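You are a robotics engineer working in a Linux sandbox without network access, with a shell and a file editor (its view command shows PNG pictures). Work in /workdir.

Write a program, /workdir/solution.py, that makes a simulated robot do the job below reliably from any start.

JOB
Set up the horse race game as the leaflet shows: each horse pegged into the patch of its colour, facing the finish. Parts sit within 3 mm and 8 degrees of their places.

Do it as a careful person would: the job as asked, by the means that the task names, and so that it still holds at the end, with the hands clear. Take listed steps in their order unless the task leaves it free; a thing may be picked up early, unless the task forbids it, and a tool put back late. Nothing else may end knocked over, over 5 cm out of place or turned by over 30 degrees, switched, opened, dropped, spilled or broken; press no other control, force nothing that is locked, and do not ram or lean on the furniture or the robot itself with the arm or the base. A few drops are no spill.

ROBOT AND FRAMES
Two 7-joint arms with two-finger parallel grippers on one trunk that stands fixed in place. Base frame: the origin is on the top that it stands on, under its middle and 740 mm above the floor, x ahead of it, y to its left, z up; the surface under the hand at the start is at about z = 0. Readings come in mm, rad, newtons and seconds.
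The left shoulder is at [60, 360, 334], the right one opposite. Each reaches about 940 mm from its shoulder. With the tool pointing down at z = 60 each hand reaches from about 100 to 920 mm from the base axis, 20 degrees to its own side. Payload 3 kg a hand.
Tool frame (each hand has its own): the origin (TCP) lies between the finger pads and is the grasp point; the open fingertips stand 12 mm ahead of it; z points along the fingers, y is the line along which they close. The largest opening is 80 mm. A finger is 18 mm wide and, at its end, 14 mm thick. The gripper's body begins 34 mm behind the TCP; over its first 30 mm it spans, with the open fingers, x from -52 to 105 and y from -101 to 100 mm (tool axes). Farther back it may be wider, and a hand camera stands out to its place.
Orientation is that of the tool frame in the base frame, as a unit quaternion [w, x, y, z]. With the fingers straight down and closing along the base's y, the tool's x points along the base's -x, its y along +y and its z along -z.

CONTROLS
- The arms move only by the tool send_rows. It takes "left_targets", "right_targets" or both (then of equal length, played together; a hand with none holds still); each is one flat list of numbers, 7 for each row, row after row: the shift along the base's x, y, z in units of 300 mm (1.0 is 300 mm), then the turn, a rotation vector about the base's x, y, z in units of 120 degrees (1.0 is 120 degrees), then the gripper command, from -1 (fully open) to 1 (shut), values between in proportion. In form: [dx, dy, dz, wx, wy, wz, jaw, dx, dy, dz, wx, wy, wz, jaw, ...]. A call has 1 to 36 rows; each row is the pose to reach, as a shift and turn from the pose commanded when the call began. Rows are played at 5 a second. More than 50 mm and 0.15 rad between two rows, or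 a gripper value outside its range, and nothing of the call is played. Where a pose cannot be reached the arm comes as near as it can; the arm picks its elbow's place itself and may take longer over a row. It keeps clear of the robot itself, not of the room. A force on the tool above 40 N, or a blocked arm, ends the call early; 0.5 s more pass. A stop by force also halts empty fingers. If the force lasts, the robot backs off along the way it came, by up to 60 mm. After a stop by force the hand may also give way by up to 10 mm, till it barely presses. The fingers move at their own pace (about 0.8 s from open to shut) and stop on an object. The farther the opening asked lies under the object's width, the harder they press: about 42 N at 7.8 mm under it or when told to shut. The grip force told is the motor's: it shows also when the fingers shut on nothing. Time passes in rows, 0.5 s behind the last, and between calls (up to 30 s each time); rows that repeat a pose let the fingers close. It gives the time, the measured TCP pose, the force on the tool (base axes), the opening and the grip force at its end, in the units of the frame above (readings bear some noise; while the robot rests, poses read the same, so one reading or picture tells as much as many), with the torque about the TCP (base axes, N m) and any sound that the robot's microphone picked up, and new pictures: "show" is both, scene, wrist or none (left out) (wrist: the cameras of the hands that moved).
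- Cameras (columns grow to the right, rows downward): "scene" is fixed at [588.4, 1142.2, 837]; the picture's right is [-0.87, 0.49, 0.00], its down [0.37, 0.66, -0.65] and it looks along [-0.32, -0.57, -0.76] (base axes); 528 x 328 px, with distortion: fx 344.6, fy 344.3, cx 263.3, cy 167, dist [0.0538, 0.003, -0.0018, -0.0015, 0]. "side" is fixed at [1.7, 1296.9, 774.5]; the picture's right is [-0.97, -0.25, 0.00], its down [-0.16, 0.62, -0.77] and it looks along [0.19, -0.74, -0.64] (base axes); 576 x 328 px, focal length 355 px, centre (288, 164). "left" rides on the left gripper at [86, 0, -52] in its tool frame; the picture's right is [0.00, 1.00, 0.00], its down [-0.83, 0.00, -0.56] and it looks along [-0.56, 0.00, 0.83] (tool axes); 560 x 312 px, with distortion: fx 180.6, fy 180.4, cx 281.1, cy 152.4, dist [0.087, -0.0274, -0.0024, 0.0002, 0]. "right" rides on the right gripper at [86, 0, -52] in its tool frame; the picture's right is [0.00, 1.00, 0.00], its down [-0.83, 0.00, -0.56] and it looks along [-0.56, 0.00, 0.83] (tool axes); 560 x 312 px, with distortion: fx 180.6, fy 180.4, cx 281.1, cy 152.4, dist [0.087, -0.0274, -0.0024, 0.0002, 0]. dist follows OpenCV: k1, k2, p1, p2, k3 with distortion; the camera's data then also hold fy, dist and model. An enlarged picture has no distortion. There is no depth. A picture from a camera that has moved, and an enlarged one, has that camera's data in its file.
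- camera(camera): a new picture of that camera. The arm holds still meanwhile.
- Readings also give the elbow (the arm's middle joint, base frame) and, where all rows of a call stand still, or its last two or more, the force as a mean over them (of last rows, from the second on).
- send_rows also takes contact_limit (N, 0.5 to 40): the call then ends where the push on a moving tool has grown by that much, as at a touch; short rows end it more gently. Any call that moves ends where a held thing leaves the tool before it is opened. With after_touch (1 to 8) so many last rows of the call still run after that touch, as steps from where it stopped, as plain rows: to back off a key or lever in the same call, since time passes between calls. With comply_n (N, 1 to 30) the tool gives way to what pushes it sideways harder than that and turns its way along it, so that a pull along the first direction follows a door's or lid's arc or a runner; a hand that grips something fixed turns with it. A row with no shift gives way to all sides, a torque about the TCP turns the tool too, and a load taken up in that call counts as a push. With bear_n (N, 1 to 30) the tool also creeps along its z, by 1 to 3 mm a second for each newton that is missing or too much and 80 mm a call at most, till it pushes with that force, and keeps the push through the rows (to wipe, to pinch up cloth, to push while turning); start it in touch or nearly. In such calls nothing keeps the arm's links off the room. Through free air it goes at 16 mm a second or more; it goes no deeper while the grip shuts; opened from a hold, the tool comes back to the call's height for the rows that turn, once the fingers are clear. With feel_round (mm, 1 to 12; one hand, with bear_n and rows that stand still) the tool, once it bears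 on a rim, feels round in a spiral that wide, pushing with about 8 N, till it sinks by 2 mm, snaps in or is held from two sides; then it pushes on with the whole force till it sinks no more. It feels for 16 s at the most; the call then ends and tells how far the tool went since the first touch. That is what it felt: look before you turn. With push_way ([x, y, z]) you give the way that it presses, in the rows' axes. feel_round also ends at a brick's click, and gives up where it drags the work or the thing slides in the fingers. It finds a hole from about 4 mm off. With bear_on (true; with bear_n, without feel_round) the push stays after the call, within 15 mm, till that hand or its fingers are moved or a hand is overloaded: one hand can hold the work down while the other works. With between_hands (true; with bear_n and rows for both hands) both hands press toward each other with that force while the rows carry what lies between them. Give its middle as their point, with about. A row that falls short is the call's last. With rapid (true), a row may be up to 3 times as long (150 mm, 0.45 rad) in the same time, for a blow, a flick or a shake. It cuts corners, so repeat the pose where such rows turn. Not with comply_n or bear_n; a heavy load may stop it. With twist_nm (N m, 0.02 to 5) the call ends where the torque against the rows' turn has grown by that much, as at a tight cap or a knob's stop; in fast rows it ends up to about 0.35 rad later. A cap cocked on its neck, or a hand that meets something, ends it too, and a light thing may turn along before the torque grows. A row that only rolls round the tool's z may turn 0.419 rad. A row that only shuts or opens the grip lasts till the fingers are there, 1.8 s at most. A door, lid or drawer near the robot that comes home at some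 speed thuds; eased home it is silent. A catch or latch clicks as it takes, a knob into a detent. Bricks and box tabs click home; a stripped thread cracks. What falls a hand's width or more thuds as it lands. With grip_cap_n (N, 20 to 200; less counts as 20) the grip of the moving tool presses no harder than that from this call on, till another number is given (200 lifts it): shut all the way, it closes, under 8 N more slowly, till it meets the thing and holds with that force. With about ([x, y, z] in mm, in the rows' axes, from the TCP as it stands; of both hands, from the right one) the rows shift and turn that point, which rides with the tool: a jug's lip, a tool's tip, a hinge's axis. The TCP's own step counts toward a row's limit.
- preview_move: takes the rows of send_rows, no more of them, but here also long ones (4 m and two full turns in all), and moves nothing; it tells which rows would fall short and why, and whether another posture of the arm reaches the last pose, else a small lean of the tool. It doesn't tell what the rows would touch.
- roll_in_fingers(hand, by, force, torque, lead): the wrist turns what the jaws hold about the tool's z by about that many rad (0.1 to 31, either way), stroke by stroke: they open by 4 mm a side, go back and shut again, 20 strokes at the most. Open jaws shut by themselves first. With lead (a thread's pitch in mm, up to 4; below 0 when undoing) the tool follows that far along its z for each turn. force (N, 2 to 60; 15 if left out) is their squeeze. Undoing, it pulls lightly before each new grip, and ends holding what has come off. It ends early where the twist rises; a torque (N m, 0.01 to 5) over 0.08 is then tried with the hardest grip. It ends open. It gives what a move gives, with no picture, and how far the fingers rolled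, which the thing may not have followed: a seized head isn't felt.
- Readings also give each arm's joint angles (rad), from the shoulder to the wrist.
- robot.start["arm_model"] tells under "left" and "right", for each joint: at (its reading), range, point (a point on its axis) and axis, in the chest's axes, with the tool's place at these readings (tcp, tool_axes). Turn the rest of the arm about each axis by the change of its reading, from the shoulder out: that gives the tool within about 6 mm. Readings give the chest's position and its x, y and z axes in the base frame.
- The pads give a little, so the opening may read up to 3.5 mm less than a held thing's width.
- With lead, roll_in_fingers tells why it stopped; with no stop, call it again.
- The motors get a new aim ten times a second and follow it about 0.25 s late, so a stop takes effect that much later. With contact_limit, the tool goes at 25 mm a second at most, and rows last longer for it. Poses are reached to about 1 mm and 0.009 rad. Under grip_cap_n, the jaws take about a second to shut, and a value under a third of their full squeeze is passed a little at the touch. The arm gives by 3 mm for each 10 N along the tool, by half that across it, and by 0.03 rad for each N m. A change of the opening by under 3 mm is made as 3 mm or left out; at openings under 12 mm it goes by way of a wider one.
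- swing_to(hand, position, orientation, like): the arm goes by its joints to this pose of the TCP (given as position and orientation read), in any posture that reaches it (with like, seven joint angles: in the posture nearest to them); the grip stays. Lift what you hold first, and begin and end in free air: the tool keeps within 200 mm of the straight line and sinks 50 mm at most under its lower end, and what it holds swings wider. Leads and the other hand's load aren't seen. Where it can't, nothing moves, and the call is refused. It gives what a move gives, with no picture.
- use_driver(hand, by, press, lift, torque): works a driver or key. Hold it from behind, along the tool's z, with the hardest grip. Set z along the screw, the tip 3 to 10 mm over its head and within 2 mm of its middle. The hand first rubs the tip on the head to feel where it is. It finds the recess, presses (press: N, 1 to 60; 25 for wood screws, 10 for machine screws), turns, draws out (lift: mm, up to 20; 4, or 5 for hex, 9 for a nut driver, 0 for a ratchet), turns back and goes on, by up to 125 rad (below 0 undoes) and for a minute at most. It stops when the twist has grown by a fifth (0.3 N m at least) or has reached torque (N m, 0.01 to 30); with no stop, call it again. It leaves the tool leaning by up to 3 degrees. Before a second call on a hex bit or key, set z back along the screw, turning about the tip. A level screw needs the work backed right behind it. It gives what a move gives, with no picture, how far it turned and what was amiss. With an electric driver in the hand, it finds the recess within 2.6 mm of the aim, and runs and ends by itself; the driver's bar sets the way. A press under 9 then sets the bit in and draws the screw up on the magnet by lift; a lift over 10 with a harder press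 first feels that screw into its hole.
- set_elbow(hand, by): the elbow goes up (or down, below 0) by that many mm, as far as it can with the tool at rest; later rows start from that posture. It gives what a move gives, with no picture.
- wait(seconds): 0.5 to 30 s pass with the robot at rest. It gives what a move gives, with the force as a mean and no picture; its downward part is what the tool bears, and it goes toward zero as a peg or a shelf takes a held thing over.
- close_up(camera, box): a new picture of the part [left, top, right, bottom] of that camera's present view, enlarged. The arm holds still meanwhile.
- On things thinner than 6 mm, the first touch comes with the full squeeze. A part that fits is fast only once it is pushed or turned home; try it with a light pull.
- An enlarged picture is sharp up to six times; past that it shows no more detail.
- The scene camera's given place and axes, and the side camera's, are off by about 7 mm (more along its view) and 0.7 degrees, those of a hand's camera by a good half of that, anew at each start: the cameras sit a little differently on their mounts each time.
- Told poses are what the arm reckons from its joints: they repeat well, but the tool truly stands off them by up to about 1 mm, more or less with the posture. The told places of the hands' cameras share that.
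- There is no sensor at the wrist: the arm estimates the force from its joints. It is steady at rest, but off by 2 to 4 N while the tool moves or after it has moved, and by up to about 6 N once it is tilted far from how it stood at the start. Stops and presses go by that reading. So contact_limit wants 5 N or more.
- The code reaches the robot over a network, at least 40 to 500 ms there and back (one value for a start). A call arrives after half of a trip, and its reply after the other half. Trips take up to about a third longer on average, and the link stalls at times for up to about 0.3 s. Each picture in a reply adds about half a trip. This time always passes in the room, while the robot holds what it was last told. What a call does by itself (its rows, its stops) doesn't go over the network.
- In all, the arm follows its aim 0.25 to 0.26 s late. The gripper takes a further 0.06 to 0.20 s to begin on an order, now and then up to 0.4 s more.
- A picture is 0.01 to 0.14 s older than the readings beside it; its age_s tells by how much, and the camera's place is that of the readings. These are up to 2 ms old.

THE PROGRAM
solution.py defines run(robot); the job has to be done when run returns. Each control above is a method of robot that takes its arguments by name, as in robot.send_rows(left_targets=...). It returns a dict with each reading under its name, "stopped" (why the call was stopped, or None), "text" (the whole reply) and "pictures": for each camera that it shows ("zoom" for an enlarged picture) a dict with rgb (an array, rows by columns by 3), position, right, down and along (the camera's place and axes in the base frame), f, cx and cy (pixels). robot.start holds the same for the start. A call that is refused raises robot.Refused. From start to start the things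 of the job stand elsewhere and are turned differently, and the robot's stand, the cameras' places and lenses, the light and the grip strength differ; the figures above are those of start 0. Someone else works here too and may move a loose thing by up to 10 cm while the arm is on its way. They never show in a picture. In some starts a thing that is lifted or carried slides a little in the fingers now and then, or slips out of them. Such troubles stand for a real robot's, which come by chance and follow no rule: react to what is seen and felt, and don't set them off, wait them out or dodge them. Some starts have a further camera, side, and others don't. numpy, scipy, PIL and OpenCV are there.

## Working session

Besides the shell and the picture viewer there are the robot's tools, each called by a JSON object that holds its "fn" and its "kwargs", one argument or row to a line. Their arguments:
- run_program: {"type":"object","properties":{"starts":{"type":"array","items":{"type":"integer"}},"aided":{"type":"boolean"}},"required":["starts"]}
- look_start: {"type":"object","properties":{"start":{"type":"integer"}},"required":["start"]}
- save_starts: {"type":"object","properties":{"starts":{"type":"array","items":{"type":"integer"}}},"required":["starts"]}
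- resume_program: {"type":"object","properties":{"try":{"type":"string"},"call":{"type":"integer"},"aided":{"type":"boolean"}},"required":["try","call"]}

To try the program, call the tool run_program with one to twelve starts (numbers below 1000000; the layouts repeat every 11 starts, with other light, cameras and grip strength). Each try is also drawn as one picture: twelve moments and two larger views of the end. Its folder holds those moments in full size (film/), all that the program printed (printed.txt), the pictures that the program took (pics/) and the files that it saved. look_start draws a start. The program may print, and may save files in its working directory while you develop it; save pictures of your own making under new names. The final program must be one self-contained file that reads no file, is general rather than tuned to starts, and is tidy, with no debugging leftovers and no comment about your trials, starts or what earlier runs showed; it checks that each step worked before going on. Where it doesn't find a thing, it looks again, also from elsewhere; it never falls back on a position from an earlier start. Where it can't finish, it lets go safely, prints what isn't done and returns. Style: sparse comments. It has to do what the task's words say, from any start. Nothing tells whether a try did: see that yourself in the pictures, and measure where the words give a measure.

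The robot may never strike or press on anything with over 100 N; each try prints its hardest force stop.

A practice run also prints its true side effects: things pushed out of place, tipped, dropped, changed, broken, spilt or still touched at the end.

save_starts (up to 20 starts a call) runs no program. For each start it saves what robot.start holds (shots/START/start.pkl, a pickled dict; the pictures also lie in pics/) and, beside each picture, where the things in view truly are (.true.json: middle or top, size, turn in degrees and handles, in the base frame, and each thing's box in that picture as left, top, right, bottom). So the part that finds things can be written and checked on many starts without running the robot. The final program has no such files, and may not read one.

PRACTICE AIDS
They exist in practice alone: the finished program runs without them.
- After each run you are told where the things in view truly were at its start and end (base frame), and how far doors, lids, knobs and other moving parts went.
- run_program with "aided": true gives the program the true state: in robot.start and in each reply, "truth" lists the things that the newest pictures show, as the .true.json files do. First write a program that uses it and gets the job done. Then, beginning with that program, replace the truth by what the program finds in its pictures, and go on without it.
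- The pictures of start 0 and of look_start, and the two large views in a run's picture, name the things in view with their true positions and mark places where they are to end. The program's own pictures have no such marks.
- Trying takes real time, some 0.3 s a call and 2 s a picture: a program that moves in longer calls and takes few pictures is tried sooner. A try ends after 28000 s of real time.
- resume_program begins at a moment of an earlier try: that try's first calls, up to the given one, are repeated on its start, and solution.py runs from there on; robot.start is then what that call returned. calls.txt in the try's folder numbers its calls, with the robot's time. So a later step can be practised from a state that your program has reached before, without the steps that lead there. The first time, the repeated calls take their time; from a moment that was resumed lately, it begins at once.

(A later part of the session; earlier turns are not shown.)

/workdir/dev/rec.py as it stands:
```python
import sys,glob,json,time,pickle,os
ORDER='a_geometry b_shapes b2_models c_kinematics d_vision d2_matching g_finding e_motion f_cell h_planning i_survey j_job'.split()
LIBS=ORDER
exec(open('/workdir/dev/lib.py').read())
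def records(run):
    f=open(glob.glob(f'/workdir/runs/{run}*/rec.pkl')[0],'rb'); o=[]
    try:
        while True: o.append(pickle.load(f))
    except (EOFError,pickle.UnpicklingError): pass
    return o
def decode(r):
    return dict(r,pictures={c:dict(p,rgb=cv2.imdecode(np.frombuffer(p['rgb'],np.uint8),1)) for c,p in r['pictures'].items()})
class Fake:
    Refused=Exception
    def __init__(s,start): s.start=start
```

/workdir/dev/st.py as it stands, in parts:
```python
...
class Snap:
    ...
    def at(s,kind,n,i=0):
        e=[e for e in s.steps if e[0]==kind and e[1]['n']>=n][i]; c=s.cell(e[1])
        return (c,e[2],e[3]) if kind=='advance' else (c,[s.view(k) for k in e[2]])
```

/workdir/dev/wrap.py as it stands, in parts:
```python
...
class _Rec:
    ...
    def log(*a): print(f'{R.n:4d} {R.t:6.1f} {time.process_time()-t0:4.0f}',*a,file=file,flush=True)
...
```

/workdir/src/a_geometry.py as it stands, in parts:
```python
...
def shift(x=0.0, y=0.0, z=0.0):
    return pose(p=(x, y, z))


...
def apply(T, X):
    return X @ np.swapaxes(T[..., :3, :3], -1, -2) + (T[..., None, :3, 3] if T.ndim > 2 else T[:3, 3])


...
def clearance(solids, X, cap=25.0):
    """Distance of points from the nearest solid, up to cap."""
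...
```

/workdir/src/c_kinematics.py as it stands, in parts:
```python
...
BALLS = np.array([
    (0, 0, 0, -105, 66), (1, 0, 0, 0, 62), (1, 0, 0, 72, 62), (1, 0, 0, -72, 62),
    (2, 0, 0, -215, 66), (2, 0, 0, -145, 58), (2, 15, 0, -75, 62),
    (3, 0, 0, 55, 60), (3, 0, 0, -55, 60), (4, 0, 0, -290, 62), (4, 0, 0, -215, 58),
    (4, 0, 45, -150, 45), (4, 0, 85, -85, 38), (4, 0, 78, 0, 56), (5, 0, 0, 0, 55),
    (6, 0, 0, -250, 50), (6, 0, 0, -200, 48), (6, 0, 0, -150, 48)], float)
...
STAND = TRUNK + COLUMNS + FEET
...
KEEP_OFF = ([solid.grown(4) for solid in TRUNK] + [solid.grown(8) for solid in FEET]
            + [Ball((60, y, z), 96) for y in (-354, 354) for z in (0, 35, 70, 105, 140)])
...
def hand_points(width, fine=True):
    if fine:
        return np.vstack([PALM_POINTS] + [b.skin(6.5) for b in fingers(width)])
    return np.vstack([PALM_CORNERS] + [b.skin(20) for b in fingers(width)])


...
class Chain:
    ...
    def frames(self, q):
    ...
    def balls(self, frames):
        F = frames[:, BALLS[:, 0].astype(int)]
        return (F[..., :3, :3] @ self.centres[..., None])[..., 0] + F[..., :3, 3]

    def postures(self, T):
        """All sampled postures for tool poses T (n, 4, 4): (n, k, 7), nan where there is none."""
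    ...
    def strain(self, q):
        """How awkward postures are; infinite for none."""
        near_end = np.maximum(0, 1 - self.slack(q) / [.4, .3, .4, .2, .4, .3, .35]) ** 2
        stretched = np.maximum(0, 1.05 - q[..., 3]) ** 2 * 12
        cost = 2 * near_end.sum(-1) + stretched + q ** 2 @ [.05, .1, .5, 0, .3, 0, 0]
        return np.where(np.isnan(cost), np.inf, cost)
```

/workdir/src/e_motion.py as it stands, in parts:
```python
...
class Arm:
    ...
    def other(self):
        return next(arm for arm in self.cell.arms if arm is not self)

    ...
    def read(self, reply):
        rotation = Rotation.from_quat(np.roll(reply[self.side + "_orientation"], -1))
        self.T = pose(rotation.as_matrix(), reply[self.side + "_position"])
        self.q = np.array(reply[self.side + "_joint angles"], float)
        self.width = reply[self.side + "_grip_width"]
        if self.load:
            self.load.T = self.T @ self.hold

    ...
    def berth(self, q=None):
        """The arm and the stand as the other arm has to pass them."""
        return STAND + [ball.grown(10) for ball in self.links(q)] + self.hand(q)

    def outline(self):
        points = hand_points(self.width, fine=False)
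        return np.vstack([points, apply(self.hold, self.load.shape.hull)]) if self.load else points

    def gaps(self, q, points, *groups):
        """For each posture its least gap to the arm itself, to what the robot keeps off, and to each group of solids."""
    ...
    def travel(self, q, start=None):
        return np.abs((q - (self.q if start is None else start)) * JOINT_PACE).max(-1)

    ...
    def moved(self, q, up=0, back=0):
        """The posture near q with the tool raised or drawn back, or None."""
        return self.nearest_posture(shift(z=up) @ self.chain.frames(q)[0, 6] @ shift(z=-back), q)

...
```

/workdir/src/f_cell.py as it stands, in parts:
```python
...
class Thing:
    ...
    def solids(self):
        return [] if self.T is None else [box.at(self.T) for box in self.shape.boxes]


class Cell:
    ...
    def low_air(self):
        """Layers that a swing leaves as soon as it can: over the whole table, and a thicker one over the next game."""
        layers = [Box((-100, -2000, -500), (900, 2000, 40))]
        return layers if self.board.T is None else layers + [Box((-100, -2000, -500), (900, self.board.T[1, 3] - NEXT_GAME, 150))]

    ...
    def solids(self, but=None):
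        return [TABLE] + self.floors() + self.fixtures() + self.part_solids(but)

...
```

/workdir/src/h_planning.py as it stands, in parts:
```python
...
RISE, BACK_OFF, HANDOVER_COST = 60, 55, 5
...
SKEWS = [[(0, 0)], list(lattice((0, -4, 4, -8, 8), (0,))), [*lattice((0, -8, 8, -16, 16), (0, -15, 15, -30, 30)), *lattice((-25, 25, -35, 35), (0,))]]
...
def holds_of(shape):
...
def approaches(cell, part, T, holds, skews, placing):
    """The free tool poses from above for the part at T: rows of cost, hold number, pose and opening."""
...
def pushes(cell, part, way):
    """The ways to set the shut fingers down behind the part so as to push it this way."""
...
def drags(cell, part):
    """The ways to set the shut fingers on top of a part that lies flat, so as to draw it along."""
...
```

```bash
cd /workdir; grep -n "===  cup" runs/038_start886/log.txt; sed -n '/===  cup/,$p' runs/038_start886/log.txt | cut -c1-260 | head -90
```

```text
244: 370  769.3  145 ===  cup [158.  18.   0.]
 370  769.3  145 ===  cup [158.  18.   0.]
 370  769.3  148  plan cup [ 70.5 -71.2  25. ] 2.1 [l c1.3 tilt30 roll-0 at[-2.  0. 36.] w26+14] [l c0.5 tilt30 roll0 at[-2.  0. 36.] w26+7]
 370  769.3  148   pick
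 379  791.5  149     fit inspect cup 0.06 [-1.1  5.9  0.   0.   0.   0. ] yaw 0.0 tilt 0.2 
 379  791.5  149     fit inspect cup 0.17 [-2.9  4.3  0.1  0.  -0.  -5.4] yaw -76.5 tilt 87.1 
 379  791.5  149     fit inspect cup 0.12 [-1.7  2.5 -0.  -0.   0.  -1.8] yaw 107.5 tilt 87.1 
 379  791.5  149 HUNT cup
 384  795.1  149 tour [array([421.6, -72.7, 350. ])]
 389  800.2  150 tour [array([291.8, 127.9, 349.8])]
 389  800.2  150     seat cup False False 0.00 0.00 
 389  800.2  151    search cup [(1.02, 3, -76, 12), (1.01, 3, -76, 12), (0.77, -8, -78, 12), (0.59, 4, -83, 12), (0.44, -26, -67, 12)]
 389  800.2  151 stock; missing [] True
 389  800.2  151  found cup [  3.  -76.1  11.7] tilt 87 0 
 389  800.2  158  plan cup [  3.  -76.1  11.7] NO WAY
 389  800.2  158 MAKE ROOM cup [  3.  -76.1  11.7]
 389  800.2  233 SHOVE cup [  3.  -76.1  11.7] right tilt 30 [-13.5 -75.2  39.7] [109.7  -7.5   0. ]
 399  852.9  234     fit inspect cup 0.77 [ 0.3 -1.4 -0.8  0.  -0.1  0.3] yaw -87.1 tilt 87.1 
 401  859.5  234    rows r 6 [-12.5 -76.1  39.6] F [ 1.9  0.2 -0.7] w 0.0  the force on the tool changed by as much as was a
 402  862.8  234    rows r 12 [ 84.8 -82.3  15.2] F [ 0.8 -1.  -1.5] w 0.0  the force on the tool passed its limit at 59 N (t
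 403  864.2  234   shoved to [100.3 -82.3  11.7] 
 403  864.2  234 HUNT cup
 403  864.2  853 tour []
 403  864.2 1368 tour []
```

View /workdir/runs/038_start886/film.png

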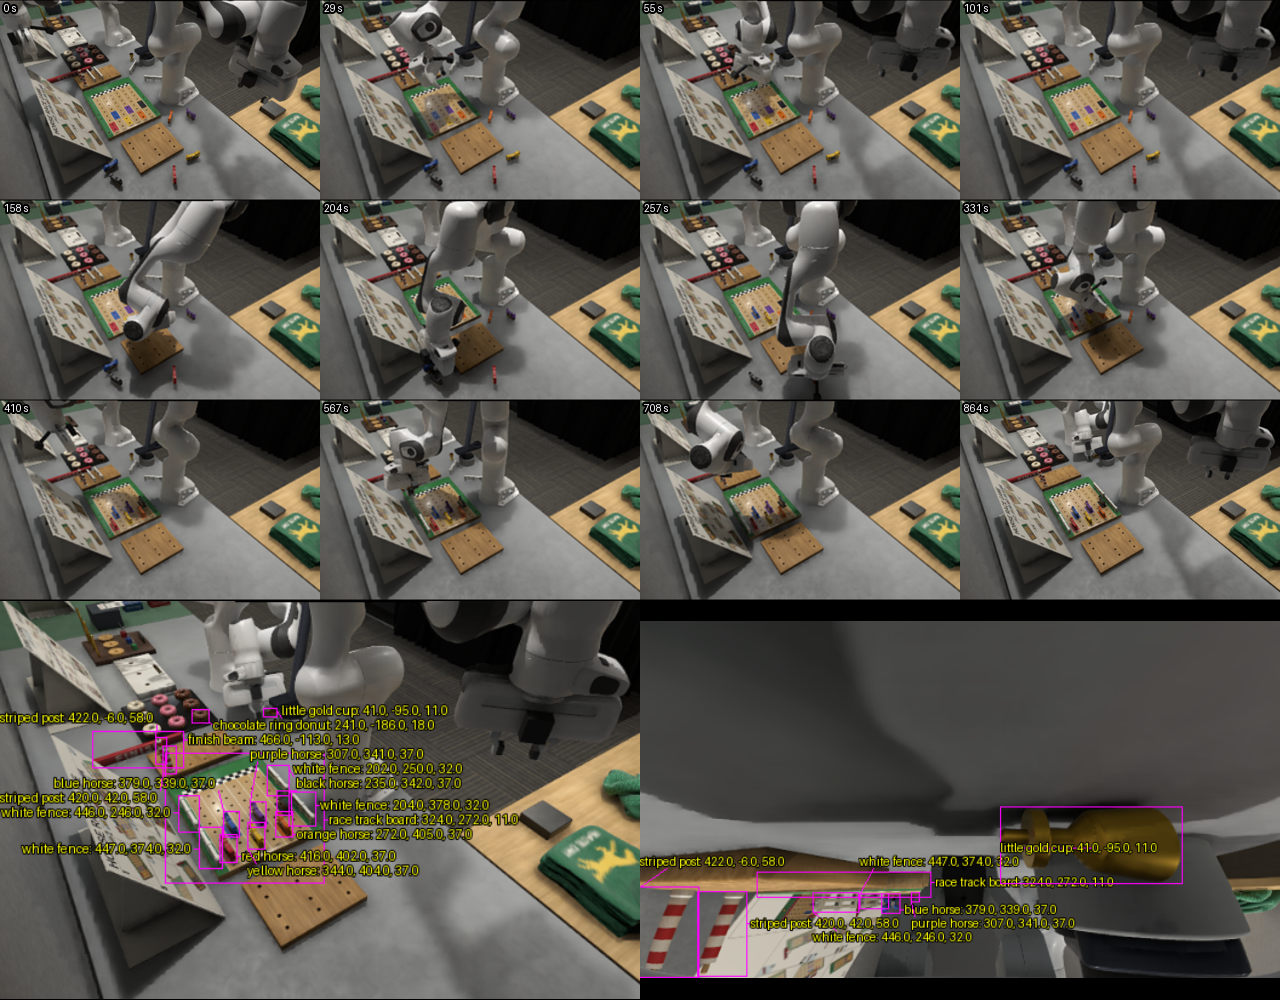

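```bash
cd /workdir; cat dev/u2.py; cat > dev/w2.py <<'E'
exec(open('/workdir/dev/st.py').read())
S=Snap('038_start886'); c,v=S.at('stock',403)
a=c.arms[1]; print(a.T[:3,3],a.q,a.width,a.rest, c.arms[0].is_parked)
groups=[c.solids(a.load),a.other.berth()]+[[l] for l in c.low_air()]
print(a.gaps(a.q[None],a.outline(),*groups))
for up in (20,45,110,200,320):
    q=a.moved(a.q,up); print(up,None if q is None else (round(a.travel(q),2),a.gaps(q[None],a.outline(),*groups)))
print([(b.T[:3,3],b.half) if hasattr(b,'half') else (b.centre,b.extent) for b in STAND+KEEP_OFF])
R=records('038_start886')
for n in range(395,404):
    name,k,r=R[n]; print(n,name,{x:y for x,y in k.items() if 'targets' not in x}, r if isinstance(r,str) else (r.get('right_position'),r.get('right_joint angles'),r['stopped']))
print(R[402][2]['text'])
E
python dev/w2.py; grep -n "search cup" runs/038_start886/log.txt | cut -c1-200
```

```text
exec(open('/workdir/dev/rec.py').read())
R=records(sys.argv[1]); a,b=int(sys.argv[2]),int(sys.argv[3]); P=np.array([float(x) for x in sys.argv[4:7]]); ims=[]
for n in range(a,b):
    name,k,r=R[n]
    if name!='close_up': continue
    p=decode(r)['pictures']['zoom']; v=View(p)
    if v.shows(P[None])[0]:
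        u=v.project(P); rr=int(80*v.f/np.linalg.norm(P-v.eye))
        im=cv2.getRectSubPix(p['rgb'],(2*rr,2*rr),tuple(map(float,u))); im=cv2.resize(im,(240,240),interpolation=cv2.INTER_CUBIC)
        cv2.putText(im,f'{n} {k["camera"][0]}',(3,15),0,.5,(255,255,0),1); ims.append(im)
print(len(ims)); ims=ims[-15:]
while len(ims)%5: ims.append(ims[0]*0)
cv2.imwrite('/workdir/dev/g.png',np.vstack([np.hstack(ims[i:i+5]) for i in range(0,len(ims),5)])[...,::-1])
[ 84.7 -82.4  26.7] [-2.5  1.4 -0.8  3.   2.7  0.8 -0.8] 0.0 [-1.6 -0.5  0.   2.4  0.   1.2 -0.8] True
[[ 25.4   5.3  11.8   9.3 -28.2 -59.4]]
20 (np.float64(0.27), array([[  5.9,   7.1,  25. ,  11.1,  -8.2, -59.4]]))
45 (np.float64(0.59), array([[-10.5,  17.3,  25. ,  21.3,  16.8, -59.4]]))
110 None
200 None
320 None
[(array([ 0.,  0., 10.]), 51), (array([ 0.,  0., 40.]), 51), (array([ 0.,  0., 70.]), 51), (array([-25. ,   0. ,  98.5]), array([100. ,  30. ,  18.5])), (array([-111.2,    0. ,  553.5]), array([ 22.,  22., 450.])), (array([  60., -360.,    0.]), 78), (array([  60., -360.,   40.]), 75), (array([  60., -360.,   80.]), 70), (array([  60., -360.,  125.]), 64), (array([  60., -360.,  170.]), 60), (array([ 60., 360.,   0.]), 78), (array([ 60., 360.,  40.]), 75), (array([ 60., 360.,  80.]), 70), (array([ 60., 360., 125.]), 64), (array([ 60., 360., 170.]), 60), (array([ -17. , -360. ,   12.5]), array([77. , 95. , 12.5])), (array([ -17., -360.,   55.]), array([77., 70., 55.])), (array([-17. , 360. ,  12.5]), array([77. , 95. , 12.5])), (array([-17., 360.,  55.]), array([77., 70., 55.])), (array([ 0.,  0., 10.]), 55), (array([ 0.,  0., 40.]), 55), (array([ 0.,  0., 70.]), 55), (array([-25. ,   0. ,  98.5]), array([104. ,  34. ,  22.5])), (array([-111.2,    0. ,  553.5]), array([ 26.,  26., 454.])), (array([ -17. ,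 -360. ,   12.5]), array([ 85. , 103. ,  20.5])), (array([ -17., -360.,   55.]), array([85., 78., 63.])), (array([-17. , 360. ,  12.5]), array([ 85. , 103. ,  20.5])), (array([-17., 360.,  55.]), array([85., 78., 63.])), (array([  60., -354.,    0.]), 96), (array([  60., -354.,   35.]), 96), (array([  60., -354.,   70.]), 96), (array([  60., -354.,  105.]), 96), (array([  60., -354.,  140.]), 96), (array([ 60., 354.,   0.]), 96), (array([ 60., 354.,  35.]), 96), (array([ 60., 354.,  70.]), 96), (array([ 60., 354., 105.]), 96), (array([ 60., 354., 140.]), 96)]
395 swing_to {'hand': 'right', 'position': [-370.5386388273118, -777.5281680522661, 263.2915199857086], 'like': [-1.929472526469595, 0.29185896694493974, -0.6821045988230829, 2.033760145758146, 1.145054137249377, 1.1602905413002071, -0.8387977792003563], 'orientation': [0.3929516084150263, 0.8566817153669778, 0.3322876652856803, 0.03564238346306229]} ([-370.6, -778.1, 264.6], [-1.906, 0.295, -0.707, 2.033, 1.148, 1.162, -0.836], None)
396 swing_to {'hand': 'right', 'position': [-413.69786781967, -345.51655417364526, 78.26714179525374], 'like': [-2.1822087897043927, 0.5022884504174097, -0.9621568982346245, 2.475640218637219, 1.7270812058740654, 0.6819358119503107, -0.8646966688005344], 'orientation': [0.21019141013075954, 0.9279463182723099, -0.28191638497929483, -0.12352470761881611]} ([-413.0, -344.5, 79.1], [-2.178, 0.499, -0.969, 2.478, 1.731, 0.686, -0.869], None)
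397 swing_to {'hand': 'right', 'position': [-13.46601738290195, -75.16648364126225, 99.7038498810453], 'like': [-2.4349450529391903, 0.7127179338898795, -1.242209197646166, 2.9175202915162917, 2.309108274498754, 0.2035810826004143, -0.8905955584007126], 'orientation': [0.20533495396307275, -0.5880183863281631, 0.7663204807600033, 0.15755905175128274]} ([-12.8, -75.0, 100.0], [-2.412, 0.742, -1.246, 2.932, 2.278, 0.234, -0.833], None)
398 preview_move {} (None, None, None)
399 close_up {'camera': 'right', 'box': [103.0097741302857, 5.489286761390417, 388.6607600706334, 164.63769321386982]} (None, None, None)
400 send_rows {'contact_limit': 8} ([-13.1, -75.8, 45.0], [-2.424, 1.098, -0.97, 2.892, 2.402, 0.497, -0.616], None)
401 send_rows {'contact_limit': 6} ([-12.5, -76.1, 39.6], [-2.433, 1.114, -0.949, 2.885, 2.421, 0.508, -0.618], "stopped in row 5 (right hand): the force on the tool changed by as much as was asked; the commanded pose now lies on the row's line, as far along as the tool got")
402 send_rows {'bear_n': 8, 'push_way': [0, 0, -1]} ([84.8, -82.3, 15.2], [-2.562, 1.368, -0.778, 2.969, 2.721, 0.843, -0.801], 'stopped in row 12 (right hand): the force on the tool passed its limit at 59 N (the readings are from after the stop); the commanded pose is now the measured one')
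403 send_rows {} ([84.7, -82.4, 26.7], [-2.538, 1.354, -0.813, 2.995, 2.683, 0.846, -0.789], None)
t: 862.8
left_position: [60.1, 775.1, 401.2]
left_orientation: [0.001, -0.375, 0.927, 0.002]
left_force: [0.7, -1.6, 1.7]
left_ft_torque: [0.12, 0.16, 0.08]
left_grip_width: 40.0
left_finger_force: 0.1
left_joint angles: [-1.506, -0.452, -0.056, 2.353, -0.024, 1.237, -0.78]
left_elbow: [50.9, 296.0, 654.1]
right_position: [84.8, -82.3, 15.2]
right_orientation: [0.205, -0.587, 0.767, 0.159]
right_force: [0.8, -1.0, -1.5]
right_ft_torque: [0.28, 0.03, -0.04]
right_grip_width: 0.0
right_finger_force: 0.0
right_joint angles: [-2.562, 1.368, -0.778, 2.969, 2.721, 0.843, -0.801]
right_elbow: [-241.1, -487.9, 339.9]
right joints allow a turn about the tool's z of: [3.316, -0.175]
chest position: [0.0, -0.1, 334.0]
chest axes: [[1.0, 0.0, 0.0], [0.0, 1.0, 0.0], [0.0, 0.0, 1.0]]
stops so far: 1, the hardest at 59 N
stopped in row 12 (right hand): the force on the tool passed its limit at 59 N (the readings are from after the stop); the commanded pose is now the measured one
14:  63  104.2   28    search cup [(0.74, 70, -71, 25), (0.74, 55, -77, 12), (0.73, 55, -77, 12), (0.63, 42, -82, 12), (0.5, 346, 401, 34)]
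254: 389  800.2  151    search cup [(1.02, 3, -76, 12), (1.01, 3, -76, 12), (0.77, -8, -78, 12), (0.59, 4, -83, 12), (0.44, -26, -67, 12)]
```

```bash
cd /workdir; python dev/u2.py 038_start886 1 395 50 -74 20; grep -n "plan fence\|rows\|REFUSED\|STOPPED\|SOUND" runs/038_start886/log.txt | sed -n '1,200p' | grep -v "changed by as much" | cut -c1-220
```

```text
21
31:  75  161.4   55   REFUSED swing_to left [347.8 404.1 104.8] it found no way there; nothing moved
37:  83  182.4   55    rows l 2 [344.2 404.9  44.2] F [ 0.9  0.6 -0.5] w 10.0  it sank and bears again, or is held from two side
49: 102  216.9   59   REFUSED swing_to left [381.3 351.5 108.8] it found no way there; nothing moved
54: 108  223.4   60   REFUSED swing_to left [380.5 356.4 110.6] it found no way there; nothing moved
60: 116  237.1   60    rows l 2 [378.6 352.4  49.3] F [-0.6  0.1 -1.1] w 9.8  it sank and bears again, or is held from two side
88: 154  311.8   72   REFUSED swing_to left [237.9 343.4 107.2] it found no way there; nothing moved
94: 162  331.3   72    rows l 2 [239.  345.2  48.8] F [-1.3  1.2  2.4] w 61.4  it sank and bears again, or is held from two side
127: 200  401.7   77    rows l 2 [307.5 327.3  49.2] F [0.5 0.  2. ] w 10.0  it sank and bears again, or is held from two side
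147: 207  410.2   85  plan fence [366.1  -9.2  30. ] 5.2 [r c0.4 tilt15 roll-0 at[-25.   0.  29.] w8+14] [r c4.3 tilt17 roll-8 at[-25.   0.  29.] w8+7]
153: 219  441.4   89  plan fence [366.4  -8.2  89. ] 15.2 <meet [364. 209. 255.] w20> <meet [416. 228. 265.] w8> [r c4.3 tilt17 roll-8 at[-25.   0.  29.] w8+7]
159: 235  478.6   92  plan fence [389.6 225.7 248.8] 9.9 <meet [416. 229. 265.] w8> [r c4.3 tilt17 roll-8 at[-25.   0.  29.] w8+7]
165: 250  509.6   93  plan fence [390.  227.2 249.1] 4.3 [r c4.3 tilt17 roll-8 at[-25.  -0.  30.] w8+7]
172: 257  523.9   94    rows r 2 [442.9 349.1  53.4] F [1.4 0.  0.6] w 7.2  it sank and bears again, or is held from two side
177: 261  527.6   99  plan fence [321.2 -10.9  30. ] 4.3 [l c0.2 tilt15 roll0 at[25.  0. 29.] w8+14] [l c3.5 tilt17 roll8 at[25.  0. 29.] w8+7]
182: 275  561.8  102  plan fence [322.6 -10.1  89.3] 3.6 [l c3.6 tilt17 roll8 at[25.  0. 30.] w8+7]
189: 283  578.3  103    rows l 2 [440.5 220.5  54.2] F [0.9 1.2 2.7] w 7.3  it sank and bears again, or is held from two side
194: 287  582.0  112  plan fence [ 72.8 194.2  20. ] 7.8 [l c1.1 tilt45 roll-0 at[51.  0. 22.] w10+14] [l c4.9 tilt45 roll0 at[51.  0. 22.] w10+7]
195: 287  582.0  121  plan fence [116.4  28.5  20. ] 10.4 [l c3.7 tilt45 roll4 at[51.  0. 22.] w10+15] [l c4.9 tilt45 roll0 at[51.  0. 22.] w10+7]
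200: 295  611.7  121  plan fence [ 71.3 194.5  78.9] 5.2 [l c5.2 tilt45 roll0 at[51.  0. 23.] w11+7]
202: 299  625.2  124   REFUSED swing_to left [206.6 432.7 104.6] it found no way there; nothing moved
205: 304  634.0  131  plan fence [205.6 377.1 104.5] 16.9 <meet [412. 249. 188.] w8> <meet [390. 181. 186.] w10> [l c5.1 tilt60 roll0 at[48.  0. 19.] w10+7]
211: 322  674.6  139  plan fence [382.  206.8 173.8] 11.6 <meet [369. 187. 258.] w10> [l c5.1 tilt60 roll0 at[48.  0. 19.] w10+7]
217: 337  708.1  140  plan fence [384.  208.6 246.6] 5.3 [l c5.3 tilt60 roll0 at[48.  0. 19.] w11+7]
228: 347  723.2  142  plan fence [116.4  28.5  20. ] 1.1 [r c0.7 tilt15 roll-0 at[-24.   0.  19.] w8+14] [r c0.4 tilt15 roll0 at[-24.   0.  19.] w8+7]
233: 358  746.5  143  plan fence [117.3  28.4  79.4] 0.4 [r c0.4 tilt15 roll-0 at[-24.  -0.  19.] w9+7]
240: 366  765.1  144    rows r 2 [201.3 225.8  40.8] F [0.  0.3 1.4] w 8.0  it sank and bears again, or is held from two side
262: 402  862.8  234    rows r 12 [ 84.8 -82.3  15.2] F [ 0.8 -1.  -1.5] w 0.0  the force on the tool passed its limit at 59 N (t
```

View /workdir/dev/g.png

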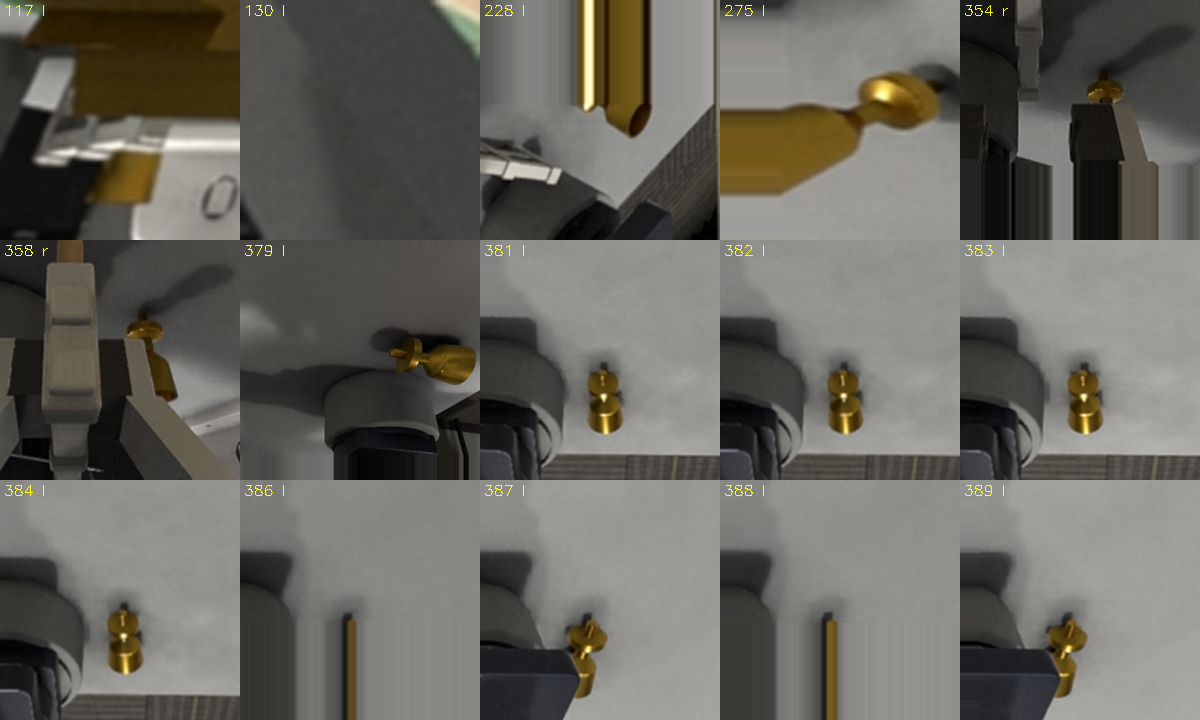

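```bash
cd /workdir; cat > dev/w3.py <<'E'
exec(open('/workdir/dev/st.py').read())
S=Snap('038_start886'); c,_,_=S.at('advance',358); cup=next(p for p in c.parts if p.name=='cup'); sol=cup.solids()
R=records('038_start886'); last={}
for n in range(347,381):
    name,k,r=R[n]
    if isinstance(r,str): print(n,name,'REFUSED'); continue
    if 'left_position' not in r: continue
    for a in c.arms:
        q=np.array(r[a.side+'_joint angles'])
        if a.side in last and np.abs(q-last[a.side]).max()>.02:
            tr=np.linspace(last[a.side],q,60); fr=a.chain.frames(tr); a.width=r[a.side+'_grip_width']
            pts=a.outline() if a.load and n>356 and n<368 else hand_points(a.width,fine=False)
            g=clearance(sol,apply(fr[:,6],pts),300).min(); b=(clearance(sol,a.chain.balls(fr)[0],400)-BALLS[:,4]).min()
            print(n,name,a.side,np.array(r[a.side+'_position']),round(g),round(b),r['t'],[l for l in r['text'].split('\n') if 'heard' in l])
        last[a.side]=q
E
python dev/w3.py; grep -n "CUP =" -A12 src/b2_models.py; grep -n "def resting_poses" -A16 src/*.py
```

```text
350 swing_to right [ 502.8 -396.6  352.3] 300 264 733.1 []
351 swing_to right [417.2 -86.2 215. ] 300 264 736.0 []
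352 swing_to right [134.   44.   89.4] 102 264 738.4 []
355 send_rows right [135.   44.5  28.7] 81 192 742.8 []
357 send_rows right [135.2  43.9  88.2] 48 148 746.5 []
359 swing_to right [169.3 139.6 411.2] 51 191 750.7 []
360 swing_to right [200.1 227.3 100.9] 208 264 753.3 []
363 send_rows right [201.6 227.2  59.7] 196 234 757.6 []
365 send_rows right [201.3 227.2  50.7] 195 203 760.3 []
366 send_rows right [201.3 225.8  40.8] 191 197 765.1 []
369 send_rows right [201.5 225.3 100.9] 190 187 769.3 []
371 swing_to right [551.8 -25.3 238.4] 207 233 775.9 []
372 swing_to right [ 598.1 -427.5  376.4] 300 264 778.2 []
373 swing_to right [  59.4 -774.9  401.6] 300 264 781.5 []
375 swing_to left [509.  370.6 304.2] 300 334 787.0 []
376 swing_to left [389.6  50.8 203.8] 300 334 789.2 []
377 swing_to left [ 70.7 -73.5 105.9] 41 334 791.5 []
380 swing_to left [330.2 -70.8 325.2] 41 148 795.1 []
src/g_finding.py:6:def resting_poses(shape, floors):
src/g_finding.py-7-    """The ways in which a shape may rest on floors at these heights, with its middle over the origin."""
src/g_finding.py-8-    poses = []
src/g_finding.py-9-    for roll, pitch, period in shape.stances:
src/g_finding.py-10-        T = turn("x", roll) @ turn("y", pitch) @ shift(*-shape.centre)
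src/g_finding.py-11-        T = shift(z=-apply(T, shape.skin)[:, 2].min()) @ T
src/g_finding.py-12-        heights = floors + [floor - PEG for floor in floors if floor and not roll and shape is not BEAM]
src/g_finding.py-13-        count = max(1, round(period / min(15, 4.5 + 600 / shape.size)))
src/g_finding.py-14-        poses += [shift(z=z) @ turn("z", period * (k / count - .5)) @ T for z in heights for k in range(count)]
src/g_finding.py-15-    return poses
src/g_finding.py-16-
src/g_finding.py-17-
src/g_finding.py-18-def telling(plans, shape, centre, count):
src/g_finding.py-19-    """The plans that tell most about a place, with their weights."""
src/g_finding.py-20-    pairs = sorted(((plan.worth(centre, shape.size / 3), plan) for plan in plans), key=lambda pair: -pair[0])
src/g_finding.py-21-    used = [pair for pair in pairs[:count] if pair[0] > .3 * pairs[0][0]]
src/g_finding.py-22-    return [(worth / sum(worth for worth, _ in used), plan) for worth, plan in used]
```

```bash
cd /workdir; cat src/c_kinematics.py | sed -n 1,117p; grep -n "STAND\b" -A6 src/b_shapes.py | head -60
```

```text
# ---------------------------------------------------------------- arm and hand shapes

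LINKS = [(0, 0, 0), (0, 0, -90), (0, 316, 90), (82.5, 0, 90), (-82.5, 384, -90), (0, 0, 90), (88, 207, 90)]
JOINT_SIGNS = {"left": [-1, 1, -1, -1, -1, -1, -1], "right": [1, 1, 1, -1, 1, -1, 1]}
JOINT_ZEROS = np.array([0, 0, 0, 0, 0, np.pi, np.pi])
SWIVELS = np.radians([0, 180] + [s * a for a in (3, 7, 12, 19, 28, 40, 55, 70, 88, 108, 130, 155) for s in (1, -1)])
# Balls round the right arm's links: frame, centre, radius. The left arm is its mirror image.
BALLS = np.array([
    (0, 0, 0, -105, 66), (1, 0, 0, 0, 62), (1, 0, 0, 72, 62), (1, 0, 0, -72, 62),
    (2, 0, 0, -215, 66), (2, 0, 0, -145, 58), (2, 15, 0, -75, 62),
    (3, 0, 0, 55, 60), (3, 0, 0, -55, 60), (4, 0, 0, -290, 62), (4, 0, 0, -215, 58),
    (4, 0, 45, -150, 45), (4, 0, 85, -85, 38), (4, 0, 78, 0, 56), (5, 0, 0, 0, 55),
    (6, 0, 0, -250, 50), (6, 0, 0, -200, 48), (6, 0, 0, -150, 48)], float)
UPPER_ARM, ELBOW, WRIST = 4, 7, 13
PALM = [Box((-20, -102, -110), (21, 102, -40)), Box((-17, -96, -42), (17, 96, -34)),
        Box((-53, -17, -85), (-20, 17, -45)), Box((-14, -13, -28), (14, 13, 1), shift(86, 0, -52) @ turn("y", -34)),
        Box((20, -6, -98), (80, 6, -68)), Box((-36, -50, -152), (36, 92, -110))]
DOWNWARD = turn("y", 180)
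CAMERA = frame(unit([-0.8268, 0, -0.5624]), unit([-0.5624, 0, 0.8268]), (86, 0, -52))
TABLE = Box((-1200, -2000, -100), (1200, 2000, 0))
TRUNK = [Ball((0, 0, z), 51) for z in (10, 40, 70)] + [
    Box((-125, -30, 80), (75, 30, 117)), Box((-22, -22, 0), (22, 22, 900), shift(-10, 0, 115) @ turn("y", -13))]
COLUMNS = [Ball((60, y, z), r) for y in (-360, 360) for z, r in ((0, 78), (40, 75), (80, 70), (125, 64), (170, 60))]
FEET = [Box((-94, y - w, 0), (60, y + w, z)) for y in (-360, 360) for w, z in ((95, 25), (70, 110))]
STAND = TRUNK + COLUMNS + FEET
# The robot keeps this far from its own parts.
KEEP_OFF = ([solid.grown(4) for solid in TRUNK] + [solid.grown(8) for solid in FEET]
            + [Ball((60, y, z), 96) for y in (-354, 354) for z in (0, 35, 70, 105, 140)])


def fingers(width):
    w = width / 2
    halves = [((-9, w, -6), (9, w + 15, 12)), ((-10, w + 9, -15), (10, w + 21, -6)),
              ((-11, w + 10, -34), (11, w + 27, -15))]
    return [Box(lo, hi, turn("z", a)) for lo, hi in halves for a in (0, 180)]


PALM_POINTS = np.vstack([b.skin(s) for b, s in zip(PALM, (13, 9, 16, 14, 20, 30))])
PALM_CORNERS = np.vstack([b.skin(36) for b in PALM])


@functools.lru_cache(64)
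def hand_points(width, fine=True):
    if fine:
        return np.vstack([PALM_POINTS] + [b.skin(6.5) for b in fingers(width)])
    return np.vstack([PALM_CORNERS] + [b.skin(20) for b in fingers(width)])


HAND_COUNT = len(hand_points(80, fine=False))


class Chain:
    """Forward and inverse kinematics of one arm, in the joint angles that the robot tells."""

    def __init__(self, start, side):
        model = start["arm_model"][side]
        self.shoulder = np.array(start["chest position"]) + model["point"][0]
        self.low, self.high = np.array(model["range"]).T
        self.signs = np.array(JOINT_SIGNS[side])
        self.centres = BALLS[:, 1:4] * [1, -1 if side == "left" else 1, 1]

    def frames(self, q):
        q = np.atleast_2d(q) * self.signs + JOINT_ZEROS
        T, out = shift(*self.shoulder), []
        for (a, d, alpha), t in zip(LINKS, q.T):
            Z = np.tile(shift(z=d), (len(t), 1, 1))
            Z[:, 0, 0], Z[:, 0, 1], Z[:, 1, 0], Z[:, 1, 1] = np.cos(t), -np.sin(t), np.sin(t), np.cos(t)
            ca, sa = np.cos(np.radians(alpha)), np.sin(np.radians(alpha))
            T = T @ np.array([[1, 0, 0, a], [0, ca, -sa, 0], [0, sa, ca, 0], [0, 0, 0, 1]]) @ Z
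            out.append(T)
        return np.stack(out, 1)

    def balls(self, frames):
        F = frames[:, BALLS[:, 0].astype(int)]
        return (F[..., :3, :3] @ self.centres[..., None])[..., 0] + F[..., :3, 3]

    def postures(self, T):
        """All sampled postures for tool poses T (n, 4, 4): (n, k, 7), nan where there is none."""
        x7, y7, z7, p = (T[:, None, :3, i] for i in range(4))
        out = (p - 207 * z7 - self.shoulder) * [1, 1, 0]
        out = unit(out) + [0, 0, -1] * dot(unit(out), z7)[..., None]
        q7 = np.arctan2(-dot(out, y7), dot(out, x7)) + np.tile(SWIVELS, 4)
        bend, flip = (np.repeat(s, len(SWIVELS)) for s in ([1, -1, 1, -1], [1, 1, -1, -1]))
        cos, sin = (lambda a: np.cos(a)[..., None]), (lambda a: np.sin(a)[..., None])
        x6, y6 = x7 * cos(q7) - y7 * sin(q7), -z7
        D = self.shoulder - (p - 207 * z7 - 88 * x6)
        upper, lower, lean = np.hypot(82.5, 316), np.hypot(82.5, 384), np.arctan2(384, -82.5)
        with np.errstate(invalid="ignore"):
            inner = np.arccos((upper ** 2 + lower ** 2 - dot(D, D)) / (2 * upper * lower))
            q4 = inner - lean - np.arctan2(316, -82.5)
            across, along = upper * np.cos(lean - inner) + 82.5, upper * np.sin(lean - inner) - 384
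            dx, dy = dot(D, x6), dot(D, y6)
            q6 = np.arctan2(dx, dy) + bend * np.arccos(along / np.hypot(dx, dy))
            z5, x5 = x6 * sin(q6) + y6 * cos(q6), x6 * cos(q6) - y6 * sin(q6)
            x4 = (D - along[..., None] * z5) / across[..., None]
            q5 = np.arctan2(-dot(x5, np.cross(x4, z5)), dot(x5, x4))
            x3, z3 = x4 * cos(q4) - z5 * sin(q4), x4 * sin(q4) + z5 * cos(q4)
            q2, q1 = flip * np.arccos(z3[..., 2]), np.arctan2(flip * z3[..., 1], flip * z3[..., 0])
            c1, s1 = np.cos(q1), np.sin(q1)
            q3 = np.arctan2(x3[..., 1] * c1 - x3[..., 0] * s1,
                            (x3[..., 0] * c1 + x3[..., 1] * s1) * np.cos(q2) - x3[..., 2] * np.sin(q2))
            q = (np.stack([q1, q2, q3, q4, q5, q6, q7], -1) - JOINT_ZEROS) * self.signs
            q = (q - self.low) % (2 * np.pi) + self.low
            q[~(self.slack(q) > 0.03).all(-1)] = np.nan
        return q

    def slack(self, q):
        return np.minimum(q - self.low, self.high - q)

    def strain(self, q):
        """How awkward postures are; infinite for none."""
        near_end = np.maximum(0, 1 - self.slack(q) / [.4, .3, .4, .2, .4, .3, .35]) ** 2
        stretched = np.maximum(0, 1.05 - q[..., 3]) ** 2 * 12
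        cost = 2 * near_end.sum(-1) + stretched + q ** 2 @ [.05, .1, .5, 0, .3, 0, 0]
        return np.where(np.isnan(cost), np.inf, cost)
```

```bash
cd /workdir; cat > dev/w4.py <<'E'
exec(open('/workdir/dev/st.py').read())
S=Snap('038_start886'); c,_,_=S.at('advance',389); p=next(p for p in c.parts if p.name=='cup'); print(p.centre,p.T[:3,2])
holds=holds_of(p.shape); found=approaches(c,p,p.T,holds,SKEWS[0],False); print(len(holds),len(found))
hand=hand_points(20,fine=False)
rows=[]
for cost,i,T,op in found:
    for a in c.arms:
        q=a.chain.postures(T[None])[0]; e=a.chain.postures((shift(z=RISE)@T)[None])[0]; st=np.maximum(a.chain.strain(q),a.chain.strain(e))
        k=st.argmin()
        if np.isfinite(st[k]):
            g=a.gaps(q[k][None],hand,a.other.berth(a.other.rest))[0]; g2=a.gaps(e[k][None],hand,a.other.berth(a.other.rest))[0]
            rows.append((min(g.min(),g2.min()),a.side,round(cost,1),T[:3,3],T[:3,2],T[:3,0],round(st[k],1),g,g2))
for r in sorted(rows,key=lambda r:-r[0])[:14]: print(*r)
E
python dev/w4.py
```

```text
[  3.  -76.1  11.7] [-1.  -0.   0.1]
115 37
-18.044379671919906 left 1.6 [ 22.3 -75.2  16.7] [-0.7 -0.  -0.7] [-0.7 -0.   0.7] 0.5 [178.1 -18.  -14. ] [176.8 -17.1 -13.1]
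-18.04437967191994 right 1.6 [ 22.3 -75.2  16.7] [-0.7 -0.  -0.7] [-0.7 -0.   0.7] 0.7 [129.5 -18.  -14. ] [114.8 -17.1 -13.1]
-19.98967456401283 right 1.1 [-19.6 -77.2  18.9] [ 0.7  0.  -0.7] [0.7 0.  0.7] 1.1 [124.5 -20.  -16. ] [ 65.6 -19.3 -15.3]
-30.25592122455286 right 1.1 [ 20.6 -75.3  18.2] [-0.5 -0.  -0.8] [ 0.8  0.  -0.5] 1.5 [ 45.9 -30.3 -26.3] [  9.3 -21.4 -17.4]
-30.255921224552914 left 1.1 [ 20.6 -75.3  18.2] [-0.5 -0.  -0.8] [ 0.8  0.  -0.5] 0.5 [172.6 -30.3 -26.3] [172.9 -21.4 -17.4]
-31.1659452076518 right 0.9 [ 20.6 -75.3  18.2] [-0.5 -0.  -0.8] [-0.8 -0.   0.5] 1.7 [ 43.8 -31.2 -27.2] [ 10.6 -21.4 -17.4]
-31.165945207651948 left 0.9 [ 20.6 -75.3  18.2] [-0.5 -0.  -0.8] [-0.8 -0.   0.5] 0.5 [172.2 -31.2 -27.2] [170.4 -21.4 -17.4]
-31.30688563083176 right 0.5 [-17.8 -77.1  20.2] [ 0.5  0.  -0.9] [-0.9 -0.  -0.5] 1.7 [ 91.8 -31.3 -27.3] [ 30.1 -18.2 -14.2]
-31.868760259270296 right 1.0 [-16.  -77.   16.6] [ 0.5  0.  -0.9] [-0.9 -0.  -0.5] 1.6 [ 90.9 -31.9 -27.9] [ 29.7 -19.5 -15.5]
-32.214769263681546 right 0.5 [-17.8 -77.1  20.2] [ 0.5  0.  -0.9] [0.9 0.  0.5] 1.5 [ 91.8 -32.2 -28.2] [ 30.1 -18.2 -14.2]
-32.799609842620214 right 1.0 [-16.  -77.   16.6] [ 0.5  0.  -0.9] [0.9 0.  0.5] 1.5 [ 90.9 -32.8 -28.8] [ 29.7 -19.5 -15.5]
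-37.78671314863668 right 0.7 [ 15.1 -75.6  15.4] [ 0.2  0.  -1. ] [1.  0.  0.2] 2.0 [ 61.1 -37.8 -33.8] [  3.5 -16.7 -12.7]
-38.15181865859416 right 0.7 [ 15.1 -75.6  15.4] [ 0.2  0.  -1. ] [-1.  -0.  -0.2] 2.7 [ 61.1 -38.2 -34.2] [  3.5 -16.7 -12.7]
-38.36018201593738 right 0.6 [-12.5 -76.8  16.9] [-0.3 -0.  -1. ] [-1.  -0.   0.3] 2.2 [148.8 -38.4 -34.4] [126.  -17.4 -13.4]
```

```bash
cd /workdir; cat > dev/w5.py <<'E'
exec(open('/workdir/dev/st.py').read())
S=Snap('038_start886'); c,_,_=S.at('advance',389); p=next(p for p in c.parts if p.name=='cup'); print(p.centre,p.T[:3,2])
def sh(s): return (s.arm.side[0],round(s.cost,1),s.T[:3,3].round(),s.T[:3,2],s.T[:3,0],s.q)
for s in drags(c,p)[:6]: print('drag',*sh(s))
for way in ([1,0,0],[1,-.5,0],[0,-1,0]):
    for s in pushes(c,p,np.array(way,float))[:3]: print('push',way,*sh(s))
for side in c.arms: print(side.chain.low,side.chain.high)
E
python dev/w5.py; grep -n "^CUP" -B2 -A8 src/b2_models.py; python - <<'E'
import re,glob
for d in sorted(glob.glob('/workdir/runs/033_*')):
    for l in open(d+'/log.txt'):
        if ' plan cup' in l: print(d[-3:],l[:120].strip()); break
E
```

```text
[  3.  -76.1  11.7] [-1.  -0.   0.1]
drag l 5.7 [-14. -79.  40.] [ 0.2  0.7 -0.7] [-0.2 -0.7 -0.7] [ 0.7  1.4  1.2  1.8 -1.   1.8 -2.5]
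drag l 6.2 [-14. -79.  40.] [ 0.2  0.7 -0.7] [0.2 0.7 0.7] [-0.3 -1.5  1.8  1.8  1.   1.9 -0.8]
drag r 6.8 [-13. -75.  40.] [ 0.1  0.5 -0.9] [-0.2 -0.8 -0.5] [-2.6  1.  -1.   2.8  2.5  0.4 -0.9]
drag l 7.2 [-15. -79.  40.] [ 0.4  0.6 -0.7] [0.4 0.6 0.7] [-0.2 -1.5  1.9  1.9  0.9  1.7 -1. ]
drag r 8.5 [-15. -79.  40.] [ 0.4  0.6 -0.7] [0.4 0.6 0.7] [ 0.1 -0.5  2.1  2.9 -2.1  0.4  0.3]
drag r 9.0 [-15. -79.  40.] [ 0.4  0.6 -0.7] [-0.4 -0.6 -0.7] [ 0.1 -0.5  2.1  2.9 -2.1  0.4 -2.9]
push [1, 0, 0] l 4.2 [-49. -78.  28.] [ 0.   0.7 -0.7] [0.  0.7 0.7] [ 1.   0.9  0.8  1.9 -0.4  1.4  0.5]
push [1, 0, 0] l 4.4 [-56. -78.  18.] [ 0.   0.7 -0.7] [0.  0.7 0.7] [ 1.4  0.8  0.3  1.9 -0.1  1.3  0.3]
push [1, 0, 0] r 6.0 [-56. -74.  18.] [ 0.   0.5 -0.9] [-0.  -0.9 -0.5] [-2.3  1.3 -0.9  2.8  2.5  0.7 -0.7]
push [1, -0.5, 0] r 10.5 [-60. -67.  27.] [ 0.4  0.8 -0.5] [0.2 0.4 0.9] [-2.3  1.4 -1.1  2.8 -1.2 -0.2 -0. ]
push [1, -0.5, 0] l 10.5 [-60. -67.  27.] [ 0.4  0.8 -0.5] [0.2 0.4 0.9] [-0.3 -1.4  2.   1.6  0.7  1.9 -0.8]
push [1, -0.5, 0] r 11.6 [-55. -69.  27.] [ 0.6  0.6 -0.5] [0.3 0.4 0.9] [ 0.6 -1.   2.1  2.8 -0.8  0.2 -0.4]
[-2.9 -1.7 -2.9  0.1 -2.9 -0.6 -3.6] [2.9 1.7 2.9 3.  2.9 3.1 2.1]
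[-2.9 -1.7 -2.9  0.1 -2.9 -0.6 -3.6] [2.9 1.7 2.9 3.  2.9 3.1 2.1]
770 464  780.6  265  plan cup [459.  152.8  35. ] 0.3 [r c0.1 tilt0 roll0 at[-0.  0. 32.] w26+14] [r c0.2 tilt0 roll0 at[-0
771 1534 4261.0 3234  plan cup [547.7  20.   24.9] 0.3 [l c0.2 tilt15 roll0 at[-0.  0. 32.] w26+14] [l c0.1 tilt15 roll0 at[
772 342  582.2  126  plan cup [ 501.1 -106.6   11.7] 7.9 [r c1.4 tilt3 roll-0 at[4. 0. 2.] w22+14] <meet [472. 132. 249.] w
773 383  611.8  150  plan cup [ 515.2 -275.8   25. ] 0.3 [r c0.1 tilt15 roll-0 at[-0.  0. 32.] w26+14] [r c0.2 tilt15 roll0
774 373  649.9  146  plan cup [129.3 179.4  25. ] 0.2 [r c0.1 tilt0 roll0 at[-0.  0. 32.] w26+14] [r c0.1 tilt0 roll0 at[-0
775 379  648.9  124  plan cup [520.  115.6  25. ] 0.2 [r c0.1 tilt0 roll0 at[-0.  0. 32.] w26+14] [r c0.1 tilt0 roll0 at[-0
776 394  720.0  243  plan cup [ 70.4 -72.2  25. ] 1.9 [l c1.1 tilt30 roll-0 at[-2.  0. 36.] w26+14] [l c0.5 tilt30 roll0 at
777 426  775.1  239  plan cup [515.9 105.2  25. ] 0.2 [r c0.1 tilt0 roll-0 at[-0.  0. 32.] w26+14] [r c0.1 tilt0 roll0 at[-
778 340  559.6  142  plan cup [ 469.  -747.6   25. ] 0.1 [r c0.1 tilt0 roll0 at[-0.  0. 32.] w26+14] [r c0.0 tilt0 roll0 at
779 348  540.0  128  plan cup [119.1 228.8  25. ] 1.5 [r c0.8 tilt30 roll0 at[-0.  0. 32.] w26+14] [r c0.6 tilt30 roll0 at[
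780 317  529.3   92  plan cup [ 491.  -327.7   11.7] 4.7 [r c1.0 tilt27 roll0 at[ 4.  0. 34.] w26+14] [r c3.4 tilt60 roll0
```

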